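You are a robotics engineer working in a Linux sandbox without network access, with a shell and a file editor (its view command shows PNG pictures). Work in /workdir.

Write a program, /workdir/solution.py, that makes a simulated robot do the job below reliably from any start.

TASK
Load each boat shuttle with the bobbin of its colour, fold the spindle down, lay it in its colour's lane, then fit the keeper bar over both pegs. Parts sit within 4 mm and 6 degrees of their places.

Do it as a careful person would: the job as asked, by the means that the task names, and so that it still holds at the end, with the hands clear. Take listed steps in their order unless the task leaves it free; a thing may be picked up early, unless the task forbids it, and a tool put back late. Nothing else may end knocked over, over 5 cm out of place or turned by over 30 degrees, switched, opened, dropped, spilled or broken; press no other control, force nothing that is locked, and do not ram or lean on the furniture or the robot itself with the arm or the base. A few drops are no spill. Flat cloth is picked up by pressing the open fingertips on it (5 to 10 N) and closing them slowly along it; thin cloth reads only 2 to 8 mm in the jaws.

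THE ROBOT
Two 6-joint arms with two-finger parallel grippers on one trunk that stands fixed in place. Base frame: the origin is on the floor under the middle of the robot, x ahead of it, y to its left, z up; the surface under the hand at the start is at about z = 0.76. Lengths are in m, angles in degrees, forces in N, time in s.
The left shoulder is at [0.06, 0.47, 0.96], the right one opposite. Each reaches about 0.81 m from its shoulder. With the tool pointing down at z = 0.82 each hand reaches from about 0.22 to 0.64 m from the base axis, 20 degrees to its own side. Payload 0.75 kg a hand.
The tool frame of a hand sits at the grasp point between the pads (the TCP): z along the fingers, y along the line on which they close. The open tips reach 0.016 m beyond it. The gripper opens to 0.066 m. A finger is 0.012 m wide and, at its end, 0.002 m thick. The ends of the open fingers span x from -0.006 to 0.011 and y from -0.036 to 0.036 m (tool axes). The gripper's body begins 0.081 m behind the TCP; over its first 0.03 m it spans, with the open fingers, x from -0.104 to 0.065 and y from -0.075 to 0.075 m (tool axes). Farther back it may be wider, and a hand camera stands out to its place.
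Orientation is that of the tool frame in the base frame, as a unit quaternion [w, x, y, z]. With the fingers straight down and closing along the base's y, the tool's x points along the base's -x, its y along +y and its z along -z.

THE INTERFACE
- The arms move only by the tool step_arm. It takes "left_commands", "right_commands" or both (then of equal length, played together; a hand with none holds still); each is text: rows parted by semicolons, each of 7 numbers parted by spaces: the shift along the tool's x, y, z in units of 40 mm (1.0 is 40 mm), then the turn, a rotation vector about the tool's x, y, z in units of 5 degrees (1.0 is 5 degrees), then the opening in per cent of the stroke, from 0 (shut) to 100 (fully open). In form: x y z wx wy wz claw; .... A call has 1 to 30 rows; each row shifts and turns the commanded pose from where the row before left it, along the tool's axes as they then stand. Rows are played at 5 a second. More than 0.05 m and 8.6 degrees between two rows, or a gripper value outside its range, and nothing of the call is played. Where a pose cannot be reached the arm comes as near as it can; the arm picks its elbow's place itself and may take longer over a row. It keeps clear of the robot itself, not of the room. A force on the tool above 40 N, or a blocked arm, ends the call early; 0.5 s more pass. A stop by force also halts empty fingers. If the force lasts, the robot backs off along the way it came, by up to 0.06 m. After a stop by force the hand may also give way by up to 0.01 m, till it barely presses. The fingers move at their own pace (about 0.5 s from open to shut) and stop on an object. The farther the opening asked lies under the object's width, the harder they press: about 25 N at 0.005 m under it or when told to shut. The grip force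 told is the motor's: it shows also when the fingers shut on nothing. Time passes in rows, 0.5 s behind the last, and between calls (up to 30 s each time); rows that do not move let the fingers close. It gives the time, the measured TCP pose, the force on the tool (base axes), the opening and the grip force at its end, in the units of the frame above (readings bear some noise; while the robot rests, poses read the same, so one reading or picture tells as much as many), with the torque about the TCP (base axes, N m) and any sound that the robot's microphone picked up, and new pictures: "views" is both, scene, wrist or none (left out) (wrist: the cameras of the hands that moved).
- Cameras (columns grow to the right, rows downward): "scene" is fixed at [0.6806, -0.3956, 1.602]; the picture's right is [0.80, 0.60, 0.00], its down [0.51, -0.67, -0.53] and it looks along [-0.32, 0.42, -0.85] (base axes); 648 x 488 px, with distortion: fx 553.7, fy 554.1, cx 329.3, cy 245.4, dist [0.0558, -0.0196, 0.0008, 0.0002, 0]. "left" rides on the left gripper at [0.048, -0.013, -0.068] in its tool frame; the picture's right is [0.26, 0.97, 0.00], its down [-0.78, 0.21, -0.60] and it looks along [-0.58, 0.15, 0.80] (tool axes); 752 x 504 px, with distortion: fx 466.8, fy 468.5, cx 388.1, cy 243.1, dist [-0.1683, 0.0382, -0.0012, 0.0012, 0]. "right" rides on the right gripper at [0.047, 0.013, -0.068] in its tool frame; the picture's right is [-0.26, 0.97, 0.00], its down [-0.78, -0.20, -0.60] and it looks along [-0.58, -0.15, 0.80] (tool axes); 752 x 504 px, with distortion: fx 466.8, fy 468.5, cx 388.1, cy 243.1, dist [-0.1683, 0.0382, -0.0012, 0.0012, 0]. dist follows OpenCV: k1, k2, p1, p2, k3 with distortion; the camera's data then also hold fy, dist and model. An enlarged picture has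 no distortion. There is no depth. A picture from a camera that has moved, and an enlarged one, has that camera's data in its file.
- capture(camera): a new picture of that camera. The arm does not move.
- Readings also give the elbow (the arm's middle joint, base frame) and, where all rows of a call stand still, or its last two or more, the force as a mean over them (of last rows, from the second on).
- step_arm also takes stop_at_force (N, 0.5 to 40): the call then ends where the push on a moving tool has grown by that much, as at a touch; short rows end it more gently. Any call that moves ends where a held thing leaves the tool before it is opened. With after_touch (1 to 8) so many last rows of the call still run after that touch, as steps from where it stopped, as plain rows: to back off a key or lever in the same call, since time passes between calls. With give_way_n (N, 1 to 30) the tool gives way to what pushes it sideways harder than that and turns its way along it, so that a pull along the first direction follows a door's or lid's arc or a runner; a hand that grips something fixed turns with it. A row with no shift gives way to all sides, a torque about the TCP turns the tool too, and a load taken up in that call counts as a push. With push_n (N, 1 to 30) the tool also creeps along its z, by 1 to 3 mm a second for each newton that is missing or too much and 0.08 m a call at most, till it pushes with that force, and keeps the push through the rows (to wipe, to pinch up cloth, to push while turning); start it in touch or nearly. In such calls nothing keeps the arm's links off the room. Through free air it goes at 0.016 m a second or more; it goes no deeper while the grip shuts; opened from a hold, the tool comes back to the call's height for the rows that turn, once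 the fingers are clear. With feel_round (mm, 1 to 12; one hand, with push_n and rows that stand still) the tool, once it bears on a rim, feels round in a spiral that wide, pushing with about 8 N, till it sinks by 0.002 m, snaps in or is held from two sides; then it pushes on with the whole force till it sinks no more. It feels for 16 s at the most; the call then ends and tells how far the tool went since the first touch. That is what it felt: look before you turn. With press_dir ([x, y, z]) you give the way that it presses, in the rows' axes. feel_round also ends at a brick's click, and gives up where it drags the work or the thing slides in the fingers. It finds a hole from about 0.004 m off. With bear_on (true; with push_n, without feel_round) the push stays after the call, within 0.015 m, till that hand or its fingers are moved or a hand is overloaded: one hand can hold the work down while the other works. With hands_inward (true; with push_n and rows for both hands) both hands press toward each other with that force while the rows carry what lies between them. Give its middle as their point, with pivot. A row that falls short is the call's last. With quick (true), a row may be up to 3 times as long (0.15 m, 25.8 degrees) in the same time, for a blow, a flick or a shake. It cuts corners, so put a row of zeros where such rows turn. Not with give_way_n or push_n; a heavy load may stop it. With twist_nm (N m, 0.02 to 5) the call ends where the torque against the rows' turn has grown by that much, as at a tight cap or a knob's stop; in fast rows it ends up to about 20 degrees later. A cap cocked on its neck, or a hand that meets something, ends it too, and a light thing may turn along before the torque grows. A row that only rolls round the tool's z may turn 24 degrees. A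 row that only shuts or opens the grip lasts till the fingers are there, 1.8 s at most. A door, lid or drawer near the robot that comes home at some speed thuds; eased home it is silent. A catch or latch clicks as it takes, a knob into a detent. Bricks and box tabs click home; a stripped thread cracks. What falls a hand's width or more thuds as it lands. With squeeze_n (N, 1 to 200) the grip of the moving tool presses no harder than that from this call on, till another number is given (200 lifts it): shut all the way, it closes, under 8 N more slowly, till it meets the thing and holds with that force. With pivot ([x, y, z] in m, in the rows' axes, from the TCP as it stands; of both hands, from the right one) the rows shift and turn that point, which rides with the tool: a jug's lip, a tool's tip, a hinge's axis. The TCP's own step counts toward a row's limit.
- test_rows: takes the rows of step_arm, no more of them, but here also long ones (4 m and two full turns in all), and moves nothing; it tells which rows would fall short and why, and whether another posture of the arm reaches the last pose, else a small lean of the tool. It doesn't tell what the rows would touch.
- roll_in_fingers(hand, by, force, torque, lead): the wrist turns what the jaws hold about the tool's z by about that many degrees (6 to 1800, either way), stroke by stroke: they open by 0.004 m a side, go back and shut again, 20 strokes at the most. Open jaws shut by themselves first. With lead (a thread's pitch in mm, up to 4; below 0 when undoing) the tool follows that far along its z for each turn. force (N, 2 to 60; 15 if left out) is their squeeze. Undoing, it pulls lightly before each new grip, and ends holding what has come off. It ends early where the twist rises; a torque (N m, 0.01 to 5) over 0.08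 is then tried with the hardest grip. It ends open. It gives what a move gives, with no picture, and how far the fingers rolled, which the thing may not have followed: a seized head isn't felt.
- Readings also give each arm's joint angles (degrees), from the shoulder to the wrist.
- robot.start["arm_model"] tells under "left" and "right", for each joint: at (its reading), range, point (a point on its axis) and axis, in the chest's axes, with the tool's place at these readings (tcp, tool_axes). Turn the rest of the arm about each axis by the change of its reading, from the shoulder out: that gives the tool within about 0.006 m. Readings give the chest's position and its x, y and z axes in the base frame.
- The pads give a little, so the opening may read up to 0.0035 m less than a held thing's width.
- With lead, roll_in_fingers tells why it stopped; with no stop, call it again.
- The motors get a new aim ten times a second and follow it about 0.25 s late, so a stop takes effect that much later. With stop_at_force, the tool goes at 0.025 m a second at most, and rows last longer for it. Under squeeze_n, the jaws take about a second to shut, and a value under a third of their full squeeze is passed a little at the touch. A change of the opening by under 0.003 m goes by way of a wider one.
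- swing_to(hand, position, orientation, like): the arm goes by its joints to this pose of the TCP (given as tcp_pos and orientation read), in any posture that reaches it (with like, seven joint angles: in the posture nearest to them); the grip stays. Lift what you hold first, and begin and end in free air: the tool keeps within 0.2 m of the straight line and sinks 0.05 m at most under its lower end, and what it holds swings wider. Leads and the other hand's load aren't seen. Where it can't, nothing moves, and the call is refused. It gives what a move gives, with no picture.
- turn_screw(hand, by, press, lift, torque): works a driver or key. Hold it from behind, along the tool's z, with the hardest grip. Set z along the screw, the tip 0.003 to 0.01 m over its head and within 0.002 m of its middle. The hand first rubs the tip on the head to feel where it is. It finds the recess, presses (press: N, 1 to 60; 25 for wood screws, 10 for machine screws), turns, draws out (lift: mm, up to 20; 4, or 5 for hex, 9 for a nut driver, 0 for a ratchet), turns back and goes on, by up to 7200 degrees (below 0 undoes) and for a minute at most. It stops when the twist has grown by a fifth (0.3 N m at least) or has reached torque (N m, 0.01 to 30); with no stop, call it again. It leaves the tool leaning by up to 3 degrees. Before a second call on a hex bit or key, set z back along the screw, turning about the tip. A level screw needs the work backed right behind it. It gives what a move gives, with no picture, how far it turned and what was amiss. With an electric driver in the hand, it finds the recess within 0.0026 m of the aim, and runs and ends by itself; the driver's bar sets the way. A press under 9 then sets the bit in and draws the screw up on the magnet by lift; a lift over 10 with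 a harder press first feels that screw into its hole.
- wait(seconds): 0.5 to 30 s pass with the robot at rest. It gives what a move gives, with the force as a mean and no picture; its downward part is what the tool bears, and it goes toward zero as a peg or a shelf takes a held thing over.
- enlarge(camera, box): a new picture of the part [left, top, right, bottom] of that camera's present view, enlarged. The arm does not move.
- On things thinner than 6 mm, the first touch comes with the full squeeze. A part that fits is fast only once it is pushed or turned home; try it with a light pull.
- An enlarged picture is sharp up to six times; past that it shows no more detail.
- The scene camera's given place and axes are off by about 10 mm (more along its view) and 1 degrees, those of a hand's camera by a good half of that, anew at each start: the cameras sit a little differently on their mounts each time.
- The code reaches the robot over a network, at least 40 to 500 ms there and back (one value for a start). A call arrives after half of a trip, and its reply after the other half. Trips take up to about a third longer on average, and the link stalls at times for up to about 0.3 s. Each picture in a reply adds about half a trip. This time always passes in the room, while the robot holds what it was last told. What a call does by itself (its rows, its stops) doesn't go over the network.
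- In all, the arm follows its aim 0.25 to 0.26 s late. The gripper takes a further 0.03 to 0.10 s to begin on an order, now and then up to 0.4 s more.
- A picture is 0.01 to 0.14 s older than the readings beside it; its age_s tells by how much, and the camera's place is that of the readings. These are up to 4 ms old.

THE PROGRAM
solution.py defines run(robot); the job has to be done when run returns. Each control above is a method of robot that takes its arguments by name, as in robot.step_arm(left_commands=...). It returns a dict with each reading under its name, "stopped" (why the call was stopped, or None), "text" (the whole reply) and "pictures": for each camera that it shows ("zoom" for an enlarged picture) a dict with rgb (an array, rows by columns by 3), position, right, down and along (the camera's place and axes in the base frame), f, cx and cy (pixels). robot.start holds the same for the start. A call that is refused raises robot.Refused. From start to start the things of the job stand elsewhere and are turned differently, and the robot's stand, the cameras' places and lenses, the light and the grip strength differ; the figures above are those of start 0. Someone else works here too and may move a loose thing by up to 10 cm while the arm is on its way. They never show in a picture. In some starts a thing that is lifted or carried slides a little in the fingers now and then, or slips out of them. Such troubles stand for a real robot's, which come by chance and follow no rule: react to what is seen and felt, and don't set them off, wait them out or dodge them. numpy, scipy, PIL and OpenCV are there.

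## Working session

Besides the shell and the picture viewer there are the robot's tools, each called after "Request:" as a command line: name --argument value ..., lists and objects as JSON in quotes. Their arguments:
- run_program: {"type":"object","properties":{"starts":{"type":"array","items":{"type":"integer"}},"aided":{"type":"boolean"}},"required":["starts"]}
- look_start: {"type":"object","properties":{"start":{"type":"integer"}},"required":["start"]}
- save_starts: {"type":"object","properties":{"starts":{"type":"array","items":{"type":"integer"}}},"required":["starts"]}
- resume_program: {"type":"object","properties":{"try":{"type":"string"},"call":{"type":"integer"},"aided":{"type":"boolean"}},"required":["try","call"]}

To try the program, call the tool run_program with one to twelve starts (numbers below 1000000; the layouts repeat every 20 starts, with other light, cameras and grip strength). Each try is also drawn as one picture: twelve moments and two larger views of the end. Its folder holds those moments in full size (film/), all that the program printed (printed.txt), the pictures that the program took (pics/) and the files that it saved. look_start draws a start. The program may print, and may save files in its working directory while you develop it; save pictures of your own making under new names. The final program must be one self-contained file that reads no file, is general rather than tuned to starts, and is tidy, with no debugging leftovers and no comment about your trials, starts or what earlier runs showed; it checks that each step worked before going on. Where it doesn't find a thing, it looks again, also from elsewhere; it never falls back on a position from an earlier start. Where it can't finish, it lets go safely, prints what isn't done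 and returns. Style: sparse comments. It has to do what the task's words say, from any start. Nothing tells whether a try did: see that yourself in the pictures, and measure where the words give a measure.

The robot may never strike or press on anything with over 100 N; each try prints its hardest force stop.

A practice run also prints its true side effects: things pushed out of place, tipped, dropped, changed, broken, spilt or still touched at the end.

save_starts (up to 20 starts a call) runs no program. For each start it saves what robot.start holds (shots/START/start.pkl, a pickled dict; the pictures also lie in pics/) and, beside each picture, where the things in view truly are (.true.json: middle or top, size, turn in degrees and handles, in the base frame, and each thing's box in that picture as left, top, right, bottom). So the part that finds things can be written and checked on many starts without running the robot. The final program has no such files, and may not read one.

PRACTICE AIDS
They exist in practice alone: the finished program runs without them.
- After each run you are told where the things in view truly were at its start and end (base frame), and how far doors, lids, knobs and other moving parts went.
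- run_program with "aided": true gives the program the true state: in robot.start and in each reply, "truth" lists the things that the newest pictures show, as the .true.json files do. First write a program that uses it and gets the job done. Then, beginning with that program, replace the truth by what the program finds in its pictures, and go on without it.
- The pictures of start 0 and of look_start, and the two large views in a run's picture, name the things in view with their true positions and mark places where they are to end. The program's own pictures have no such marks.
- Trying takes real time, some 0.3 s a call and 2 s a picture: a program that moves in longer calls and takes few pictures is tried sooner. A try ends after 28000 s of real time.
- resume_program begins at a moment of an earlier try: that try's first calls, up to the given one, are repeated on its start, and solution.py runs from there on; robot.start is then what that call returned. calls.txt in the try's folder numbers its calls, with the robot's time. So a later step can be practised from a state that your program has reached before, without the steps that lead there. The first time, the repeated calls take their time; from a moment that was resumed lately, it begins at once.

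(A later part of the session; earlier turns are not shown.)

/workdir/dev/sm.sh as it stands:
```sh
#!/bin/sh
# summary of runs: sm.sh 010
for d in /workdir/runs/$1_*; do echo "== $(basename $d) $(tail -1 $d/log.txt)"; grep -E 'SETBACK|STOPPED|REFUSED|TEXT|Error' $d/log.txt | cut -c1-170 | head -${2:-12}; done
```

Request:
run_program --starts '[4,6,3,8,9,11,12,13,14,15,16,18]' --aided true

```text
start 4: the program ran to its end; ended at 507 s after 339 calls; force stops 0; side effects: none; picture: runs/011_start4/film.png
truly, at the start (base frame, m): shuttle rack middle [0.384, 0.099, 0.789], turned -88.0 degrees; purple boat shuttle middle [0.414, 0.345, 0.773], turned -178.0 degrees; purple weft bobbin middle [0.432, -0.073, 0.814], turned -92.0 degrees; yellow boat shuttle middle [0.404, 0.428, 0.773], turned 176.0 degrees; yellow weft bobbin middle [0.312, -0.07, 0.814], turned -92.0 degrees; teal boat shuttle middle [0.398, 0.277, 0.773], turned 178.0 degrees; teal weft bobbin middle [0.372, -0.072, 0.814], turned -92.0 degrees; keeper bar middle [0.409, -0.21, 0.767], turned -157.0 degrees; teal shuttle spindle middle [0.45, 0.275, 0.805], turned to 90.0 degrees (shut 0.0, open 90.0); peg board middle [0.372, -0.072, 0.778], turned -92.0 degrees; purple shuttle spindle middle [0.466, 0.347, 0.805], turned to 90.0 degrees (shut 0.0, open 90.0); yarn scale tare button middle [0.594, 0.205, 0.781], slid to -0.0 (shut 0.0, open 0.002); yellow shuttle spindle middle [0.456, 0.424, 0.805], turned to 90.0 degrees (shut 0.0, open 90.0)
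truly, at the end (base frame, m): shuttle rack middle [0.384, 0.099, 0.789], turned -88.0 degrees; purple boat shuttle middle [0.416, 0.338, 0.773], turned -174.0 degrees; purple weft bobbin middle [0.414, 0.338, 0.78], turned -85.0 degrees; yellow boat shuttle middle [0.407, 0.427, 0.773], turned 173.0 degrees; yellow weft bobbin middle [0.405, 0.428, 0.78], turned -95.0 degrees; teal boat shuttle middle [0.385, 0.042, 0.783], turned -178.0 degrees; teal weft bobbin middle [0.384, 0.042, 0.785], turned -88.0 degrees; keeper bar middle [0.409, -0.21, 0.767], turned -157.0 degrees; yellow shuttle spindle middle [0.429, 0.424, 0.779], turned to 5.2 degrees (shut 0.0, open 90.0); purple shuttle spindle middle [0.439, 0.34, 0.779], turned to 5.2 degrees (shut 0.0, open 90.0); taut yarn hank middle [0.626, -0.55, 0.813], turned -90.0 degrees
truly, parts that move: teal shuttle spindle turns from 0 (shut) to 90 (open) degrees: 90 at the start, -0 to 90 on the way, -0 at the end; purple shuttle spindle turns from 0 (shut) to 90 (open) degrees: 90 at the start, 5.2 to 90 on the way, 5.2 at the end; yarn scale tare button slides from 0 (shut) to 2 (open) mm: -0 at the start, -0 to -0 on the way, -0 at the end; yellow shuttle spindle turns from 0 (shut) to 90 (open) degrees: 90 at the start, 5.2 to 90 on the way, 5.2 at the end
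Setback: the fingers did not get round the teal bobbin
Setback: the left arm stopped: stopped in row 1 (left hand): the held thing left the tool; the commanded pose is now the measured one
Not done: fold the yellow spindle down; fold the purple spindle down; fit the keeper bar

start 6: the program ran to its end; ended at 582 s after 344 calls; force stops 0; side effects: none; picture: runs/011_start6/film.png
truly, at the start (base frame, m): shuttle rack middle [0.362, 0.083, 0.789], turned 178.0 degrees; purple boat shuttle middle [0.324, 0.301, 0.773], turned 175.0 degrees; purple weft bobbin middle [0.432, -0.092, 0.814], turned -87.0 degrees; yellow boat shuttle middle [0.354, 0.38, 0.773], turned 177.0 degrees; yellow weft bobbin middle [0.312, -0.098, 0.814], turned -87.0 degrees; teal boat shuttle middle [0.358, 0.23, 0.773], turned 180.0 degrees; teal weft bobbin middle [0.372, -0.095, 0.814], turned -87.0 degrees; keeper bar middle [0.376, -0.277, 0.767], turned -38.0 degrees; teal shuttle spindle middle [0.41, 0.23, 0.805], turned to 90.0 degrees (shut 0.0, open 90.0); peg board middle [0.372, -0.095, 0.778], turned -87.0 degrees; purple shuttle spindle middle [0.376, 0.296, 0.805], turned to 90.0 degrees (shut 0.0, open 90.0); yarn scale tare button middle [0.544, 0.155, 0.781], slid to -0.0 (shut 0.0, open 0.002); yellow shuttle spindle middle [0.406, 0.378, 0.805], turned to 90.0 degrees (shut 0.0, open 90.0); yarn scale middle [0.63, 0.21, 0.771], turned -90.0 degrees
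truly, at the end (base frame, m): shuttle rack middle [0.363, 0.082, 0.789], turned 178.0 degrees; purple boat shuttle middle [0.418, 0.079, 0.783], turned -91.0 degrees; purple weft bobbin middle [0.418, 0.077, 0.785], turned 179.0 degrees; yellow boat shuttle middle [0.362, 0.081, 0.783], turned -92.0 degrees; yellow weft bobbin middle [0.362, 0.079, 0.785], turned 178.0 degrees; teal boat shuttle middle [0.306, 0.084, 0.783], turned 88.0 degrees; teal weft bobbin middle [0.306, 0.086, 0.785], turned 114.0 degrees; keeper bar middle [0.363, 0.082, 0.806], turned 178.0 degrees; taut yarn hank middle [0.576, -0.6, 0.813], turned -90.0 degrees
truly, parts that move: teal shuttle spindle turns from 0 (shut) to 90 (open) degrees: 90 at the start, -0 to 90 on the way, -0 at the end; purple shuttle spindle turns from 0 (shut) to 90 (open) degrees: 90 at the start, -0 to 90 on the way, -0 at the end; yarn scale tare button slides from 0 (shut) to 2 (open) mm: -0 at the start, -0 to -0 on the way, -0 at the end; yellow shuttle spindle turns from 0 (shut) to 90 (open) degrees: 90 at the start, -0 to 90 on the way, -0 at the end
Setback: the yellow bobbin does not slide on
All three shuttles are loaded and laid, and the bar is fitted.

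start 3: the program ran to its end; ended at 556 s after 302 calls; force stops 0; side effects: none; picture: runs/011_start3/film.png
truly, at the start (base frame, m): shuttle rack middle [0.402, 0.108, 0.789], turned 92.0 degrees; purple boat shuttle middle [0.382, 0.342, 0.773], turned 180.0 degrees; purple weft bobbin middle [0.444, -0.071, 0.814], turned -85.0 degrees; yellow boat shuttle middle [0.382, 0.43, 0.773], turned -178.0 degrees; yellow weft bobbin middle [0.325, -0.081, 0.814], turned -85.0 degrees; teal boat shuttle middle [0.396, 0.268, 0.773], turned 173.0 degrees; teal weft bobbin middle [0.385, -0.076, 0.814], turned -85.0 degrees; keeper bar middle [0.441, -0.238, 0.767], turned 129.0 degrees; peg board middle [0.385, -0.076, 0.778], turned -85.0 degrees; teal shuttle spindle middle [0.448, 0.261, 0.805], turned to 90.0 degrees (shut 0.0, open 90.0); purple shuttle spindle middle [0.434, 0.342, 0.805], turned to 90.0 degrees (shut 0.0, open 90.0); yarn scale tare button middle [0.594, 0.205, 0.781], slid to -0.0 (shut 0.0, open 0.002); yellow shuttle spindle middle [0.434, 0.432, 0.805], turned to 90.0 degrees (shut 0.0, open 90.0)
truly, at the end (base frame, m): shuttle rack middle [0.402, 0.108, 0.789], turned 92.0 degrees; purple boat shuttle middle [0.403, 0.052, 0.783], turned -178.0 degrees; purple weft bobbin middle [0.401, 0.052, 0.785], turned 96.0 degrees; yellow boat shuttle middle [0.402, 0.107, 0.783], turned -178.0 degrees; yellow weft bobbin middle [0.399, 0.107, 0.785], turned 92.0 degrees; teal boat shuttle middle [0.398, 0.165, 0.783], turned -178.0 degrees; teal weft bobbin middle [0.396, 0.165, 0.785], turned -88.0 degrees; keeper bar middle [0.402, 0.109, 0.806], turned 92.0 degrees; teal shuttle spindle middle [0.421,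 0.165, 0.786], turned to -0.0 degrees (shut 0.0, open 90.0); yellow shuttle spindle middle [0.424, 0.108, 0.786], turned to -0.0 degrees (shut 0.0, open 90.0); purple shuttle spindle middle [0.426, 0.053, 0.786], turned to -0.0 degrees (shut 0.0, open 90.0); peg board middle [0.382, -0.072, 0.778], turned -85.0 degrees; yarn scale tare button middle [0.594, 0.205, 0.781], slid to -0.0 (shut 0.0, open 0.002); yarn scale middle [0.68, 0.26, 0.771], turned -90.0 degrees; taut yarn hank middle [0.626, -0.55, 0.813], turned -90.0 degrees
truly, parts that move: teal shuttle spindle turns from 0 (shut) to 90 (open) degrees: 90 at the start, -0 to 90 on the way, -0 at the end; purple shuttle spindle turns from 0 (shut) to 90 (open) degrees: 90 at the start, -0 to 90 on the way, -0 at the end; yarn scale tare button slides from 0 (shut) to 2 (open) mm: -0 at the start, -0 to -0 on the way, -0 at the end; yellow shuttle spindle turns from 0 (shut) to 90 (open) degrees: 90 at the start, -0 to 90 on the way, -0 at the end
All three shuttles are loaded and laid, and the bar is fitted.

start 8: the program ran to its end; ended at 599 s after 306 calls; force stops 0; side effects: none; picture: runs/011_start8/film.png
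truly, at the start (base frame, m): shuttle rack middle [0.408, 0.101, 0.789], turned -93.0 degrees; purple boat shuttle middle [0.406, 0.369, 0.773], turned 174.0 degrees; purple weft bobbin middle [0.458, -0.079, 0.814], turned -95.0 degrees; yellow boat shuttle middle [0.407, 0.434, 0.773], turned 179.0 degrees; yellow weft bobbin middle [0.338, -0.068, 0.814], turned -95.0 degrees; teal boat shuttle middle [0.417, 0.279, 0.773], turned -169.0 degrees; teal weft bobbin middle [0.398, -0.074, 0.814], turned -95.0 degrees; keeper bar middle [0.384, -0.209, 0.767], turned -27.0 degrees; teal shuttle spindle middle [0.468, 0.289, 0.805], turned to 90.0 degrees (shut 0.0, open 90.0); peg board middle [0.398, -0.074, 0.778], turned -95.0 degrees; purple shuttle spindle middle [0.458, 0.363, 0.805], turned to 90.0 degrees (shut 0.0, open 90.0); yarn scale tare button middle [0.594, 0.205, 0.781], slid to -0.0 (shut 0.0, open 0.002); yellow shuttle spindle middle [0.459, 0.433, 0.805], turned to 90.0 degrees (shut 0.0, open 90.0)
truly, at the end (base frame, m): shuttle rack middle [0.408, 0.1, 0.789], turned -93.0 degrees; purple boat shuttle middle [0.411, 0.155, 0.783], turned 177.0 degrees; purple weft bobbin middle [0.409, 0.156, 0.785], turned 87.0 degrees; yellow boat shuttle middle [0.408, 0.1, 0.783], turned 177.0 degrees; yellow weft bobbin middle [0.406, 0.1, 0.785], turned -93.0 degrees; teal boat shuttle middle [0.406, 0.044, 0.783], turned 177.0 degrees; teal weft bobbin middle [0.403, 0.043, 0.785], turned -92.0 degrees; keeper bar middle [0.409, 0.1, 0.806], turned 87.0 degrees; taut yarn hank middle [0.626, -0.55, 0.813], turned -90.0 degrees; purple shuttle spindle middle [0.434, 0.154, 0.786], turned to -0.0 degrees (shut 0.0, open 90.0)
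truly, parts that move: teal shuttle spindle turns from 0 (shut) to 90 (open) degrees: 90 at the start, -0 to 90 on the way, -0 at the end; purple shuttle spindle turns from 0 (shut) to 90 (open) degrees: 90 at the start, -0 to 90 on the way, -0 at the end; yarn scale tare button slides from 0 (shut) to 2 (open) mm: -0 at the start, -0 to -0 on the way, -0 at the end; yellow shuttle spindle turns from 0 (shut) to 90 (open) degrees: 90 at the start, -0 to 90 on the way, -0 at the end
Setback: the fingers missed the bar
All three shuttles are loaded and laid, and the bar is fitted.

start 9: the program ran to its end; ended at 615 s after 296 calls; force stops 0; side effects: none; picture: runs/011_start9/film.png
truly, at the start (base frame, m): shuttle rack middle [0.411, 0.104, 0.789], turned -90.0 degrees; purple boat shuttle middle [0.404, 0.346, 0.773], turned -175.0 degrees; purple weft bobbin middle [0.482, -0.051, 0.814], turned -75.0 degrees; yellow boat shuttle middle [0.406, 0.421, 0.773], turned 178.0 degrees; yellow weft bobbin middle [0.366, -0.082, 0.814], turned -75.0 degrees; teal boat shuttle middle [0.396, 0.271, 0.773], turned -170.0 degrees; teal weft bobbin middle [0.424, -0.066, 0.814], turned -75.0 degrees; keeper bar middle [0.385, -0.23, 0.767], turned -23.0 degrees; teal shuttle spindle middle [0.447, 0.28, 0.805], turned to 90.0 degrees (shut 0.0, open 90.0); peg board middle [0.424, -0.066, 0.778], turned -75.0 degrees; purple shuttle spindle middle [0.455, 0.35, 0.805], turned to 90.0 degrees (shut 0.0, open 90.0); yarn scale tare button middle [0.594, 0.205, 0.781], slid to -0.0 (shut 0.0, open 0.002); yellow shuttle spindle middle [0.458, 0.419, 0.805], turned to 90.0 degrees (shut 0.0, open 90.0); yarn scale middle [0.68, 0.26, 0.771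], turned -90.0 degrees
truly, at the end (base frame, m): shuttle rack middle [0.411, 0.104, 0.789], turned -90.0 degrees; purple boat shuttle middle [0.411, 0.159, 0.783], turned 180.0 degrees; purple weft bobbin middle [0.409, 0.159, 0.785], turned 90.0 degrees; yellow boat shuttle middle [0.411, 0.104, 0.783], turned 179.0 degrees; yellow weft bobbin middle [0.409, 0.104, 0.785], turned -91.0 degrees; teal boat shuttle middle [0.41, 0.047, 0.783], turned -180.0 degrees; teal weft bobbin middle [0.407, 0.047, 0.785], turned 90.0 degrees; keeper bar middle [0.411, 0.105, 0.806], turned -90.0 degrees; taut yarn hank middle [0.626, -0.55, 0.813], turned -90.0 degrees; purple shuttle spindle middle [0.434, 0.159, 0.786], turned to -0.0 degrees (shut 0.0, open 90.0)
truly, parts that move: teal shuttle spindle turns from 0 (shut) to 90 (open) degrees: 90 at the start, -0 to 90 on the way, -0 at the end; purple shuttle spindle turns from 0 (shut) to 90 (open) degrees: 90 at the start, -0 to 90 on the way, -0 at the end; yarn scale tare button slides from 0 (shut) to 2 (open) mm: -0 at the start, -0 to -0 on the way, -0 at the end; yellow shuttle spindle turns from 0 (shut) to 90 (open) degrees: 90 at the start, -0 to 90 on the way, -0 at the end
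All three shuttles are loaded and laid, and the bar is fitted.

start 11: the program ran to its end; ended at 430 s after 265 calls; force stops 0; side effects: none; picture: runs/011_start11/film.png
truly, at the start (base frame, m): shuttle rack middle [0.393, 0.165, 0.789], turned -89.0 degrees; purple boat shuttle middle [0.388, 0.401, 0.773], turned 176.0 degrees; purple weft bobbin middle [0.49, -0.01, 0.814], turned -87.0 degrees; yellow boat shuttle middle [0.456, 0.477, 0.773], turned 177.0 degrees; yellow weft bobbin middle [0.371, -0.017, 0.814], turned -87.0 degrees; teal boat shuttle middle [0.421, 0.323, 0.773], turned 178.0 degrees; teal weft bobbin middle [0.431, -0.013, 0.814], turned -87.0 degrees; keeper bar middle [0.31, -0.092, 0.767], turned -95.0 degrees; peg board middle [0.431, -0.013, 0.778], turned -87.0 degrees; teal shuttle spindle middle [0.473, 0.321, 0.805], turned to 90.0 degrees (shut 0.0, open 90.0); purple shuttle spindle middle [0.44, 0.397, 0.805], turned to 90.0 degrees (shut 0.0, open 90.0); yarn scale tare button middle [0.594, 0.255, 0.781], slid to -0.0 (shut 0.0, open 0.002); yellow shuttle spindle middle [0.508, 0.474, 0.805], turned to 90.0 degrees (shut 0.0, open 90.0); yarn scale middle [0.68, 0.31, 0.771], turned -90.0 degrees
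truly, at the end (base frame, m): shuttle rack middle [0.393, 0.165, 0.789], turned -89.0 degrees; purple boat shuttle middle [0.391, 0.22, 0.783], turned -178.0 degrees; purple weft bobbin middle [0.389, 0.22, 0.785], turned -88.0 degrees; yellow boat shuttle middle [0.392, 0.164, 0.783], turned -179.0 degrees; yellow weft bobbin middle [0.39, 0.164, 0.785], turned -89.0 degrees; teal boat shuttle middle [0.393, 0.108, 0.783], turned -178.0 degrees; teal weft bobbin middle [0.391, 0.108, 0.785], turned -88.0 degrees; keeper bar middle [0.392, 0.164, 0.806], turned -89.0 degrees; purple shuttle spindle middle [0.414, 0.221, 0.786], turned to -0.0 degrees (shut 0.0, open 90.0); yellow shuttle spindle middle [0.415, 0.164, 0.786], turned to -0.0 degrees (shut 0.0, open 90.0); taut yarn hank middle [0.626, -0.5, 0.813], turned -90.0 degrees
truly, parts that move: teal shuttle spindle turns from 0 (shut) to 90 (open) degrees: 90 at the start, -0 to 90 on the way, -0 at the end; purple shuttle spindle turns from 0 (shut) to 90 (open) degrees: 90 at the start, -0 to 90 on the way, -0 at the end; yarn scale tare button slides from 0 (shut) to 2 (open) mm: -0 at the start, -0 to -0 on the way, -0 at the end; yellow shuttle spindle turns from 0 (shut) to 90 (open) degrees: 90 at the start, -0 to 90 on the way, -0 at the end
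All three shuttles are loaded and laid, and the bar is fitted.

start 12: the program ran to its end; ended at 513 s after 285 calls; force stops 0; side effects: none; picture: runs/011_start12/film.png
truly, at the start (base frame, m): shuttle rack middle [0.353, 0.126, 0.789], turned -89.0 degrees; purple boat shuttle middle [0.35, 0.344, 0.773], turned 176.0 degrees; purple weft bobbin middle [0.384, -0.05, 0.814], turned -82.0 degrees; yellow boat shuttle middle [0.353, 0.419, 0.773], turned -178.0 degrees; yellow weft bobbin middle [0.265, -0.066, 0.814], turned -82.0 degrees; teal boat shuttle middle [0.351, 0.276, 0.773], turned 178.0 degrees; teal weft bobbin middle [0.324, -0.058, 0.814], turned -82.0 degrees; keeper bar middle [0.388, -0.221, 0.767], turned 118.0 degrees; teal shuttle spindle middle [0.403, 0.274, 0.805], turned to 90.0 degrees (shut 0.0, open 90.0); purple shuttle spindle middle [0.402, 0.34, 0.805], turned to 90.0 degrees (shut 0.0, open 90.0); yarn scale tare button middle [0.544, 0.205, 0.781], slid to -0.0 (shut 0.0, open 0.002); yellow shuttle spindle middle [0.405, 0.421, 0.805], turned to 90.0 degrees (shut 0.0, open 90.0); peg board middle [0.324, -0.058, 0.778], turned -82.0 degrees; yarn scale middle [0.63, 0.26, 0.771], turned -90.0 degrees; marker pen middle [0.8, 0.23, 0.771], turned -80.0 degrees
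truly, at the end (base frame, m): shuttle rack middle [0.353, 0.125, 0.789], turned -89.0 degrees; purple boat shuttle middle [0.351, 0.181, 0.783], turned -179.0 degrees; purple weft bobbin middle [0.349, 0.182, 0.785], turned -89.0 degrees; yellow boat shuttle middle [0.353, 0.125, 0.783], turned -179.0 degrees; yellow weft bobbin middle [0.351, 0.125, 0.785], turned -89.0 degrees; teal boat shuttle middle [0.353, 0.07, 0.783], turned -179.0 degrees; teal weft bobbin middle [0.351, 0.069, 0.785], turned -89.0 degrees; keeper bar middle [0.354, 0.126, 0.806], turned -89.0 degrees; taut yarn hank middle [0.576, -0.55, 0.813], turned -90.0 degrees; purple shuttle spindle middle [0.374, 0.182, 0.786], turned to -0.0 degrees (shut 0.0, open 90.0); yellow shuttle spindle middle [0.375, 0.125, 0.786], turned to -0.0 degrees (shut 0.0, open 90.0)
truly, parts that move: teal shuttle spindle turns from 0 (shut) to 90 (open) degrees: 90 at the start, -0 to 90 on the way, -0 at the end; purple shuttle spindle turns from 0 (shut) to 90 (open) degrees: 90 at the start, -0 to 90 on the way, -0 at the end; yarn scale tare button slides from 0 (shut) to 2 (open) mm: -0 at the start, -0 to -0 on the way, -0 at the end; yellow shuttle spindle turns from 0 (shut) to 90 (open) degrees: 90 at the start, -0 to 90 on the way, -0 at the end
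All three shuttles are loaded and laid, and the bar is fitted.

start 13: the program ran to its end; ended at 543 s after 277 calls; force stops 0; side effects: none; picture: runs/011_start13/film.png
truly, at the start (base frame, m): shuttle rack middle [0.395, 0.126, 0.789], turned -97.0 degrees; purple boat shuttle middle [0.373, 0.35, 0.773], turned -171.0 degrees; purple weft bobbin middle [0.468, -0.041, 0.814], turned -80.0 degrees; yellow boat shuttle middle [0.408, 0.412, 0.773], turned 180.0 degrees; yellow weft bobbin middle [0.349, -0.061, 0.814], turned -80.0 degrees; teal boat shuttle middle [0.408, 0.28, 0.773], turned 180.0 degrees; teal weft bobbin middle [0.409, -0.051, 0.814], turned -80.0 degrees; keeper bar middle [0.342, -0.217, 0.767], turned 89.0 degrees; peg board middle [0.409, -0.051, 0.778], turned -80.0 degrees; teal shuttle spindle middle [0.46, 0.28, 0.805], turned to 90.0 degrees (shut 0.0, open 90.0); purple shuttle spindle middle [0.424, 0.358, 0.805], turned to 90.0 degrees (shut 0.0, open 90.0); yellow shuttle spindle middle [0.46, 0.412, 0.805], turned to 90.0 degrees (shut 0.0, open 90.0); yarn scale tare button middle [0.594, 0.205, 0.781], slid to -0.0 (shut 0.0, open 0.002); yarn scale middle [0.68, 0.26, 0.771], turned -90.0 degrees
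truly, at the end (base frame, m): shuttle rack middle [0.395, 0.126, 0.789], turned -97.0 degrees; purple boat shuttle middle [0.401, 0.181, 0.783], turned 173.0 degrees; purple weft bobbin middle [0.399, 0.181, 0.785], turned -97.0 degrees; yellow boat shuttle middle [0.394, 0.125, 0.783], turned 173.0 degrees; yellow weft bobbin middle [0.392, 0.125, 0.785], turned -97.0 degrees; teal boat shuttle middle [0.387, 0.07, 0.783], turned 173.0 degrees; teal weft bobbin middle [0.385, 0.07, 0.785], turned -97.0 degrees; keeper bar middle [0.345, -0.22, 0.77], turned 90.0 degrees; purple shuttle spindle middle [0.423, 0.178, 0.786], turned to -0.0 degrees (shut 0.0, open 90.0); taut yarn hank middle [0.626, -0.55, 0.813], turned -90.0 degrees; yellow shuttle spindle middle [0.416, 0.122, 0.786], turned to -0.0 degrees (shut 0.0, open 90.0)
truly, parts that move: teal shuttle spindle turns from 0 (shut) to 90 (open) degrees: 90 at the start, -0 to 90 on the way, -0 at the end; purple shuttle spindle turns from 0 (shut) to 90 (open) degrees: 90 at the start, -0 to 90 on the way, -0 at the end; yellow shuttle spindle turns from 0 (shut) to 90 (open) degrees: 90 at the start, -0 to 90 on the way, -0 at the end; yarn scale tare button slides from 0 (shut) to 2 (open) mm: -0 at the start, -0 to -0 on the way, -0 at the end
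Setback: the fingers did not get round the bar
Setback: the right hand finds no grasp on the bar
Setback: the right hand finds no grasp on the bar
Setback: the right hand finds no grasp on the bar
Setback: the right hand finds no grasp on the bar
Setback: the right hand finds no grasp on the bar
Not done: fit the keeper bar

start 14: the program ran to its end; ended at 527 s after 311 calls; force stops 0; side effects: none; picture: runs/011_start14/film.png
truly, at the start (base frame, m): shuttle rack middle [0.39, 0.104, 0.789], turned -92.0 degrees; purple boat shuttle middle [0.411, 0.348, 0.773], turned 179.0 degrees; purple weft bobbin middle [0.45, -0.064, 0.814], turned -82.0 degrees; yellow boat shuttle middle [0.391, 0.406, 0.773], turned 178.0 degrees; yellow weft bobbin middle [0.331, -0.08, 0.814], turned -82.0 degrees; teal boat shuttle middle [0.427, 0.268, 0.773], turned -6.0 degrees; teal weft bobbin middle [0.39, -0.072, 0.814], turned -82.0 degrees; keeper bar middle [0.403, -0.21, 0.767], turned -14.0 degrees; teal shuttle spindle middle [0.375, 0.273, 0.805], turned to 90.0 degrees (shut 0.0, open 90.0); peg board middle [0.39, -0.072, 0.778], turned -82.0 degrees; purple shuttle spindle middle [0.463, 0.347, 0.805], turned to 90.0 degrees (shut 0.0, open 90.0); yellow shuttle spindle middle [0.443, 0.404, 0.805], turned to 90.0 degrees (shut 0.0, open 90.0); yarn scale tare button middle [0.594, 0.205, 0.781], slid to -0.0 (shut 0.0, open 0.002)
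truly, at the end (base frame, m): shuttle rack middle [0.39, 0.104, 0.789], turned -92.0 degrees; purple boat shuttle middle [0.391, 0.159, 0.783], turned 179.0 degrees; purple weft bobbin middle [0.389, 0.159, 0.785], turned -91.0 degrees; yellow boat shuttle middle [0.389, 0.103, 0.783], turned 178.0 degrees; yellow weft bobbin middle [0.387, 0.104, 0.785], turned 88.0 degrees; teal boat shuttle middle [0.389, 0.048, 0.783], turned -2.0 degrees; teal weft bobbin middle [0.391, 0.047, 0.785], turned 89.0 degrees; keeper bar middle [0.39, 0.103, 0.806], turned 88.0 degrees; taut yarn hank middle [0.626, -0.55, 0.813], turned -90.0 degrees; purple shuttle spindle middle [0.414, 0.159, 0.786], turned to -0.0 degrees (shut 0.0, open 90.0)
truly, parts that move: teal shuttle spindle turns from 0 (shut) to 90 (open) degrees: 90 at the start, -0 to 90 on the way, -0 at the end; purple shuttle spindle turns from 0 (shut) to 90 (open) degrees: 90 at the start, -0 to 90 on the way, -0 at the end; yellow shuttle spindle turns from 0 (shut) to 90 (open) degrees: 90 at the start, -0 to 90 on the way, -0 at the end; yarn scale tare button slides from 0 (shut) to 2 (open) mm: -0 at the start, -0 to -0 on the way, -0 at the end
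All three shuttles are loaded and laid, and the bar is fitted.

start 15: the program ran to its end; ended at 503 s after 296 calls; force stops 0; side effects: none; picture: runs/011_start15/film.png
truly, at the start (base frame, m): shuttle rack middle [0.36, 0.077, 0.789], turned -88.0 degrees; purple boat shuttle middle [0.323, 0.3, 0.773], turned -174.0 degrees; purple weft bobbin middle [0.436, -0.082, 0.814], turned -82.0 degrees; yellow boat shuttle middle [0.386, 0.368, 0.773], turned 179.0 degrees; yellow weft bobbin middle [0.318, -0.099, 0.814], turned -82.0 degrees; teal boat shuttle middle [0.358, 0.23, 0.773], turned 180.0 degrees; teal weft bobbin middle [0.377, -0.091, 0.814], turned -82.0 degrees; keeper bar middle [0.377, -0.257, 0.767], turned -53.0 degrees; peg board middle [0.377, -0.091, 0.778], turned -82.0 degrees; teal shuttle spindle middle [0.41, 0.23, 0.805], turned to 90.0 degrees (shut 0.0, open 90.0); purple shuttle spindle middle [0.375, 0.305, 0.805], turned to 90.0 degrees (shut 0.0, open 90.0); yarn scale tare button middle [0.544, 0.155, 0.781], slid to -0.0 (shut 0.0, open 0.002); yellow shuttle spindle middle [0.438, 0.367, 0.805], turned to 90.0 degrees (shut 0.0, open 90.0)
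truly, at the end (base frame, m): shuttle rack middle [0.36, 0.076, 0.789], turned -88.0 degrees; purple boat shuttle middle [0.357, 0.132, 0.783], turned -178.0 degrees; purple weft bobbin middle [0.355, 0.132, 0.785], turned -88.0 degrees; yellow boat shuttle middle [0.36, 0.076, 0.783], turned -178.0 degrees; yellow weft bobbin middle [0.358, 0.076, 0.785], turned -88.0 degrees; teal boat shuttle middle [0.361, 0.021, 0.783], turned -178.0 degrees; teal weft bobbin middle [0.359, 0.021, 0.785], turned -88.0 degrees; keeper bar middle [0.36, 0.077, 0.806], turned 92.0 degrees; taut yarn hank middle [0.576, -0.6, 0.813], turned -90.0 degrees; purple shuttle spindle middle [0.38, 0.133, 0.786], turned to -0.0 degrees (shut 0.0, open 90.0)
truly, parts that move: teal shuttle spindle turns from 0 (shut) to 90 (open) degrees: 90 at the start, -0 to 90 on the way, -0 at the end; purple shuttle spindle turns from 0 (shut) to 90 (open) degrees: 90 at the start, -0 to 90 on the way, -0 at the end; yarn scale tare button slides from 0 (shut) to 2 (open) mm: -0 at the start, -0 to -0 on the way, -0 at the end; yellow shuttle spindle turns from 0 (shut) to 90 (open) degrees: 90 at the start, -0 to 90 on the way, -0 at the end
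All three shuttles are loaded and laid, and the bar is fitted.

start 16: the program ran to its end; ended at 541 s after 319 calls; force stops 0; side effects: none; picture: runs/011_start16/film.png
truly, at the start (base frame, m): shuttle rack middle [0.448, 0.082, 0.789], turned -87.0 degrees; purple boat shuttle middle [0.472, 0.309, 0.773], turned -179.0 degrees; purple weft bobbin middle [0.494, -0.089, 0.814], turned -97.0 degrees; yellow boat shuttle middle [0.489, 0.378, 0.773], turned 176.0 degrees; yellow weft bobbin middle [0.374, -0.074, 0.814], turned -97.0 degrees; teal boat shuttle middle [0.425, 0.247, 0.773], turned 176.0 degrees; teal weft bobbin middle [0.434, -0.082, 0.814], turned -97.0 degrees; keeper bar middle [0.398, -0.288, 0.767], turned 117.0 degrees; peg board middle [0.434, -0.082, 0.778], turned -97.0 degrees; teal shuttle spindle middle [0.477, 0.243, 0.805], turned to 90.0 degrees (shut 0.0, open 90.0); purple shuttle spindle middle [0.524, 0.31, 0.805], turned to 90.0 degrees (shut 0.0, open 90.0)
truly, at the end (base frame, m): shuttle rack middle [0.448, 0.081, 0.789], turned -87.0 degrees; purple boat shuttle middle [0.444, 0.137, 0.783], turned -177.0 degrees; purple weft bobbin middle [0.443, 0.137, 0.785], turned -87.0 degrees; yellow boat shuttle middle [0.447, 0.08, 0.783], turned -177.0 degrees; yellow weft bobbin middle [0.445, 0.08, 0.785], turned -87.0 degrees; teal boat shuttle middle [0.45, 0.025, 0.783], turned -177.0 degrees; teal weft bobbin middle [0.448, 0.025, 0.785], turned -87.0 degrees; keeper bar middle [0.449, 0.082, 0.806], turned 93.0 degrees
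truly, parts that move: teal shuttle spindle turns from 0 (shut) to 90 (open) degrees: 90 at the start, -0 to 90 on the way, -0 at the end; purple shuttle spindle turns from 0 (shut) to 90 (open) degrees: 90 at the start, -0 to 90 on the way, -0 at the end; yellow shuttle spindle turns from 0 (shut) to 90 (open) degrees: 90 at the start, -0 to 90 on the way, -0 at the end; yarn scale tare button slides from 0 (shut) to 2 (open) mm: -0 at the start, -0 to -0 on the way, -0 at the end
All three shuttles are loaded and laid, and the bar is fitted.

start 18: the program ran to its end; ended at 525 s after 272 calls; force stops 0; side effects: none; picture: runs/011_start18/film.png
truly, at the start (base frame, m): shuttle rack middle [0.399, 0.17, 0.789], turned -97.0 degrees; purple boat shuttle middle [0.413, 0.405, 0.773], turned -177.0 degrees; purple weft bobbin middle [0.471, -0.019, 0.814], turned -98.0 degrees; yellow boat shuttle middle [0.457, 0.473, 0.773], turned -3.0 degrees; yellow weft bobbin middle [0.352, -0.002, 0.814], turned -98.0 degrees; teal boat shuttle middle [0.382, 0.335, 0.773], turned 178.0 degrees; teal weft bobbin middle [0.412, -0.01, 0.814], turned -98.0 degrees; keeper bar middle [0.412, -0.115, 0.767], turned -25.0 degrees; peg board middle [0.412, -0.01, 0.778], turned -98.0 degrees; teal shuttle spindle middle [0.434, 0.333, 0.805], turned to 90.0 degrees (shut 0.0, open 90.0); purple shuttle spindle middle [0.465, 0.408, 0.805], turned to 90.0 degrees (shut 0.0, open 90.0); yarn scale tare button middle [0.594, 0.255, 0.781], slid to -0.0 (shut 0.0, open 0.002); yellow shuttle spindle middle [0.405, 0.476, 0.805], turned to 90.0 degrees (shut 0.0, open 90.0); yarn scale middle [0.68, 0.31, 0.771], turned -90.0 degrees
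truly, at the end (base frame, m): shuttle rack middle [0.399, 0.17, 0.789], turned -97.0 degrees; purple boat shuttle middle [0.405, 0.225, 0.783], turned 173.0 degrees; purple weft bobbin middle [0.403, 0.225, 0.785], turned 83.0 degrees; yellow boat shuttle middle [0.4, 0.17, 0.783], turned -6.0 degrees; yellow weft bobbin middle [0.403, 0.17, 0.785], turned 83.0 degrees; teal boat shuttle middle [0.392, 0.114, 0.783], turned 173.0 degrees; teal weft bobbin middle [0.39, 0.114, 0.785], turned -97.0 degrees; keeper bar middle [0.399, 0.169, 0.806], turned -97.0 degrees; purple shuttle spindle middle [0.427, 0.222, 0.786], turned to -0.0 degrees (shut 0.0, open 90.0); yellow shuttle spindle middle [0.378, 0.173, 0.786], turned to -0.0 degrees (shut 0.0, open 90.0); taut yarn hank middle [0.626, -0.5, 0.813], turned -90.0 degrees
truly, parts that move: teal shuttle spindle turns from 0 (shut) to 90 (open) degrees: 90 at the start, -0 to 90 on the way, -0 at the end; purple shuttle spindle turns from 0 (shut) to 90 (open) degrees: 90 at the start, -0 to 90 on the way, -0 at the end; yarn scale tare button slides from 0 (shut) to 2 (open) mm: -0 at the start, -0 to -0 on the way, -0 at the end; yellow shuttle spindle turns from 0 (shut) to 90 (open) degrees: 90 at the start, -0 to 90 on the way, -0 at the end
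All three shuttles are loaded and laid, and the bar is fitted.
```

```bash
cd /workdir
sh dev/sm.sh 011 4; sed -n 1,75p runs/011_start4/log.txt | cut -c1-190 | sed -n '30,75p'
```

```text
== 011_start11 265   428 END cpu 105 pics 137
== 011_start12 285   511 END cpu 125 pics 142
== 011_start13 277   517 END cpu 130 pics 150
256   510 SETBACK pick the fingers did not get round the bar
261   517 SETBACK pick the right hand finds no grasp on the bar
264   517 SETBACK pick the right hand finds no grasp on the bar
267   517 SETBACK pick the right hand finds no grasp on the bar
== 011_start14 311   523 END cpu 135 pics 155
== 011_start15 296   500 END cpu 134 pics 149
== 011_start16 319   539 END cpu 147 pics 154
== 011_start18 272   522 END cpu 115 pics 135
== 011_start3 302   555 END cpu 144 pics 151
== 011_start4 339   505 END cpu 147 pics 165
100   177 SETBACK pick the fingers did not get round the teal bobbin
304   453 STOPPED stopped in row 1 (left hand): the held thing left the tool; the commanded pose is now the measured one
304   453 SETBACK pick the left arm stopped: stopped in row 1 (left hand): the held thing left the tool; the commanded pose is now the measured one
== 011_start6 344   579 END cpu 156 pics 164
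 66   132 SETBACK load the yellow bobbin does not slide on
== 011_start8 306   596 END cpu 145 pics 151
249   478 SETBACK pick the fingers missed the bar
== 011_start9 296   611 END cpu 149 pics 147
 39    83   pic scene yesh[114/124 x6 1.2mm 0.5d] push[124/124 x2!71 4.6mm 2.4d]
 40    83   pic scene yesh[114/124 x0 0.2mm 0.1d]
 41    83   pic scene yebo[84/86 x0!67 2.3mm 0.4d] tebo[85/86 x0!42 1.3mm 0.1d]
 41    83 pick left yellow bobbin yellow shuttle
 41    83 calibrate left
 43    96   pic left yebo[67/69 x1!54 4.4mm 0.2d]
 44    96   pic scene yebo[84/86 x1!50 4.3mm 0.3d]
 46   100   pic left yebo[77/77 x1!72 4.9mm 0.3d]
 49   104   settle 3 [-1.1  -0.95 -0.35]
 50   106   grip (0,) -> 19.7 23.5 tilt 20 q [65. 41. 69. -0. 50. 10.]
 52   108   pic left yebo[61/69 x24 0.9mm 1.5d]
 55   118   pic left yebo[53/69 x1 0.2mm 0.1d] hid:yesh
 56   118   pic scene yesh[122/123 x0 0.3mm 0.2d] yebo[73/74 x1!40 4.1mm 0.1d]
 58   121   pic left yebo[56/69 x1!36 4.2mm 0.1d] hid:yesh
 59   121   pic scene yesh[123/124 x0 0.3mm 0.1d] yebo[73/74 x2!48 5.5mm 0.1d]
 64   126   settle 5 [-0.84 -0.46 -1.58]
 65   127 depth 7 [[-1.05  0.29  0.04]] [-6.1, -0.2, -1.6]
 66   129 depth 25 [[-0.83 -1.15 -1.01]] [-0.1, -0.2, 3.1]
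 67   130 depth 55 [[-0.62 -0.66  0.73]] [1.0, -1.4, 3.3]
 68   132 depth 84 [[-1.43 -0.26 -0.29]] [2.1, 0.2, 3.7]
 69   132   pic scene yesh[99/113 x1!935 2.3mm 3.0d] yebo[69/71 x1!40 3.3mm 0.3d]
 70   134   grip (29,) -> 28.5 0.0 tilt 20 q [  2.   9. 120.  16.  34. -29.]
 72   136   pic scene yesh[100/109 x0 0.3mm 0.2d] yebo[83/85 x1 1.3mm 0.5d]
 72   136 seat [ 0.06  0.04 11.83] -0.0954145485253298
 72   136 fold yellow
 73   136   pic scene yesh[99/109 x0 0.2mm 0.1d] yebo[83/85 x0 0.3mm 0.0d]
 75   140   pic left  hid:yesh hid:yebo
 76   140   pic scene yesh[90/109 x0 0.2mm 0.2d] yebo[62/64 x0 0.6mm 0.0d]
 77   143   settle 0 [-0.29 -0.01  1.11]
 79   145   pic scene yesh[94/105 x0 0.2mm 0.0d] yebo[42/42 x1 1.3mm 4.8d]
 79   145 fold 30 25.35723074314392 [[ 0.45 -0.48 -1.19]] [7.4, -2.4, -1.6]
 81   148   pic scene yesh[73/78 x0 0.1mm 0.1d] yebo[44/44 x9 0.6mm 10.9d]
 81   148 fold 65 54.40588387191554 [[ 1.58 -0.38  0.77]] [2.6, -0.6, 2.8]
 82   151 fold 93 89.99999999999999 [[ 1.43 -0.96  0.56]] [1.7, -1.6, 2.2]
 84   152   pic scene yesh[118/126 x0 0.2mm 0.1d] yebo[55/66 x16 1.1mm 6.7d]
 84   152 folded 83.35769700969273 [ 0.17  0.16 11.98]
 84   152 fold yellow
 85   152   pic scene yesh[110/119 x1 0.2mm 0.2d] yebo[57/66 x5 0.7mm 0.2d]
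 87   156   pic left yebo[48/53 x16 3.0mm 0.4d] hid:yesh
 88   156   pic scene yesh[110/118 x1 0.2mm 0.3d] yebo[56/66 x3 0.3mm 0.2d]
 89   159   settle 0 [ 1.29  0.74 -1.26]
 90   160 fold 93 89.99999999999999 [[-0.94 -0.75  0.57]] [1.2, -0.2, 3.1]
 92   162   pic scene yesh[118/125 x1 0.2mm 0.3d] yebo[57/66 x3 1.1mm 6.5d]
 92   162 folded 83.5258086802639 [ 0.27  0.12 11.79]
 92   162 load teal
 93   162   pic scene ra[108/111 x0!32 2.7mm 0.4d] tesh[122/124 x1!60 3.7mm 1.1d]
```

```bash
cd /workdir; sed -n '1,22p' runs/011_start13/log.txt | cut -c1-200; grep -A16 -m1 'pick right' runs/011_start13/log.txt | cut -c1-200; echo; sed -n '6,20p' runs/011_start8/log.txt | cut -c1-200; grep -B12 -A2 -m1 'SETBACK' runs/011_start8/log.txt | cut -c1-200
```

```text
  0     0 survey
  3     7   pic scene ra[369/397 x1NEW 11.6mm 0.9d] yesh[125/126 x3NEW 0.3mm 2.5d] tesh[120/126 x6NEW 14.8mm 5.0d] push[118/120 x5NEW 1.3mm 2.8d] ba[118/136 x3NEW 0.4mm 2.2d] yebo[84/89 x1NEW 4.1mm 3.
  4     7   pic scene ra[376/397 x3 1.7mm 0.4d] yesh[123/123 x3 1.5mm 1.1d] tesh[124/124 x8 1.9mm 0.8d] push[118/118 x2 0.6mm 0.7d]
  5     7   pic scene ra[377/397 x2 1.3mm 0.1d] ba[132/135 x2 2.0mm 0.2d] yebo[81/89 x0 0.1mm 0.1d] tebo[81/86 x1 0.6mm 0.3d] pubo[83/88 x1 1.4mm 0.5d]
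  5     7 calibrate right
  6     7   pic scene ra[364/397 x1 1.9mm 0.1d]
  8    22   pic scene ra[316/332 x6 1.0mm 0.0d]
  9    24   pic right ra[292/332 x0NEW 9.9mm 1.3d]
 11    30   pic scene ba[125/135 x1 0.7mm 0.1d]
 12    33   pic right ba[112/135 x8 1.7mm 1.9d]
 14    37   pic scene ba[125/135 x0 0.2mm 0.0d]
 15    39   pic right ba[76/105 x11 19.6mm 1.5d] yebo[78/80 x20!447 18.4mm 1.7d]
 17    47   pic scene ba[130/135 x0 0.3mm 0.4d] yebo[83/89 x19!254 17.9mm 3.1d]
 18    50   pic right ba[107/133 x8!251 17.1mm 0.9d]
 18    50 calibrate left
 19    50   pic scene ra[366/397 x20 1.1mm 0.0d]
 22    59   pic scene ra[378/397 x3 0.6mm 0.1d] ba[120/135 x8!116 16.6mm 3.5d]
 23    62   pic left ra[286/310 x1NEW 1.4mm 2.5d]
 25    67   pic scene ra[329/350 x1 0.7mm 0.2d]
 26    70   pic left ra[281/331 x2 9.6mm 0.3d]
 28    76   pic scene ra[379/397 x1 0.3mm 0.1d]
 29    78   pic left ra[315/363 x2 3.3mm 0.3d]
244   466 pick right bar rack
244   466 calibrate right
247   483   pic right ba[69/71 x7!123 13.9mm 1.4d]
248   483   pic scene ba[66/86 x19 4.8mm 1.4d]
250   494   pic right  hid:ba
251   494   pic scene ba[79/79 x3!499 11.3mm 0.3d]
253   505   pic right ba[79/81 x4!102 11.8mm 0.4d]
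254   505   pic scene ba[72/74 x3!82 10.6mm 0.3d]
256   510   pic right ba[29/47 x7!144 8.7mm 2.2d]
256   510 SETBACK pick the fingers did not get round the bar
256   510 recover
259   517   pic scene ra[147/165 x17 1.1mm 0.1d] yesh[126/126 x7 0.9mm 1.0d] tesh[123/126 x5 0.7mm 0.7d] push[119/126 x5 0.8mm 1.2d] ba[93/135 x14 3.6mm 3.2d] yebo[41/48 x0 0.3mm 0.3d] tebo[39/48 x0 0
259   517 fit_bar
260   517   pic scene ra[141/163 x1 0.2mm 0.1d]
261   517   pic scene ba[91/121 x29 7.8mm 5.9d]
261   517 pass_over bar rack
261   517 pick right bar rack

  6     7   pic scene ra[366/397 x1 0.2mm 0.1d]
  8    21   pic scene ra[326/341 x4 0.7mm 0.0d]
  9    22   pic right  MISS:ra
 11    27   pic scene ba[91/93 x0 0.3mm 0.2d]
 12    29   pic right ba[120/124 x3 0.9mm 1.1d]
 14    33   pic scene ba[80/81 x0 0.2mm 0.1d]
 15    35   pic right ba[121/135 x3 1.4mm 0.7d]
 17    41   pic scene ba[116/121 x0 0.2mm 0.2d]
 18    43   pic right ba[90/96 x4 4.0mm 1.1d]
 18    43 calibrate left
 19    43   pic scene ra[367/397 x10 1.0mm 0.1d]
 22    52   pic scene ra[381/397 x3 0.5mm 0.1d]
 23    54   pic left ra[201/300 x1NEW 8.0mm 1.0d]
 25    59   pic scene ra[318/338 x6!201 19.0mm 0.8d]
 26    61   pic left ra[306/343 x3 7.1mm 2.0d]
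238   453 fit_bar
239   453   pic scene ra[76/101 x3 0.3mm 0.1d]
240   453   pic scene ba[113/121 x10 1.5mm 2.9d]
240   453 pass_over bar rack
240   453 pick right bar rack
240   453 calibrate right
243   470   pic right ba[75/76 x6 1.4mm 0.3d]
244   470   pic scene ba[78/79 x6 1.1mm 1.6d]
246   474   pic right  hid:ba
247   475   settle 1 [-0.69 -0.11 -1.17]
248   476   grip (0,) -> 0.0 25.3 tilt 20 q [ 49.  28. 112. -31.  38. -82.]
249   478   grip (40,) -> 40.0 0.0 tilt 20 q [ 49.  28. 112. -31.  38. -82.]
249   478 SETBACK pick the fingers missed the bar
249   478 recover
252   486   pic scene ra[153/180 x12 0.8mm 0.1d] yesh[126/126 x5 0.8mm 0.5d] tesh[126/126 x6 0.9mm 0.4d] push[126/126 x6 0.9mm 0.6d] ba[129/136 x6NEW 3.1mm 4.7d] yebo[43/54 x1 0.1mm 0.2d] tebo[42/55 x
```

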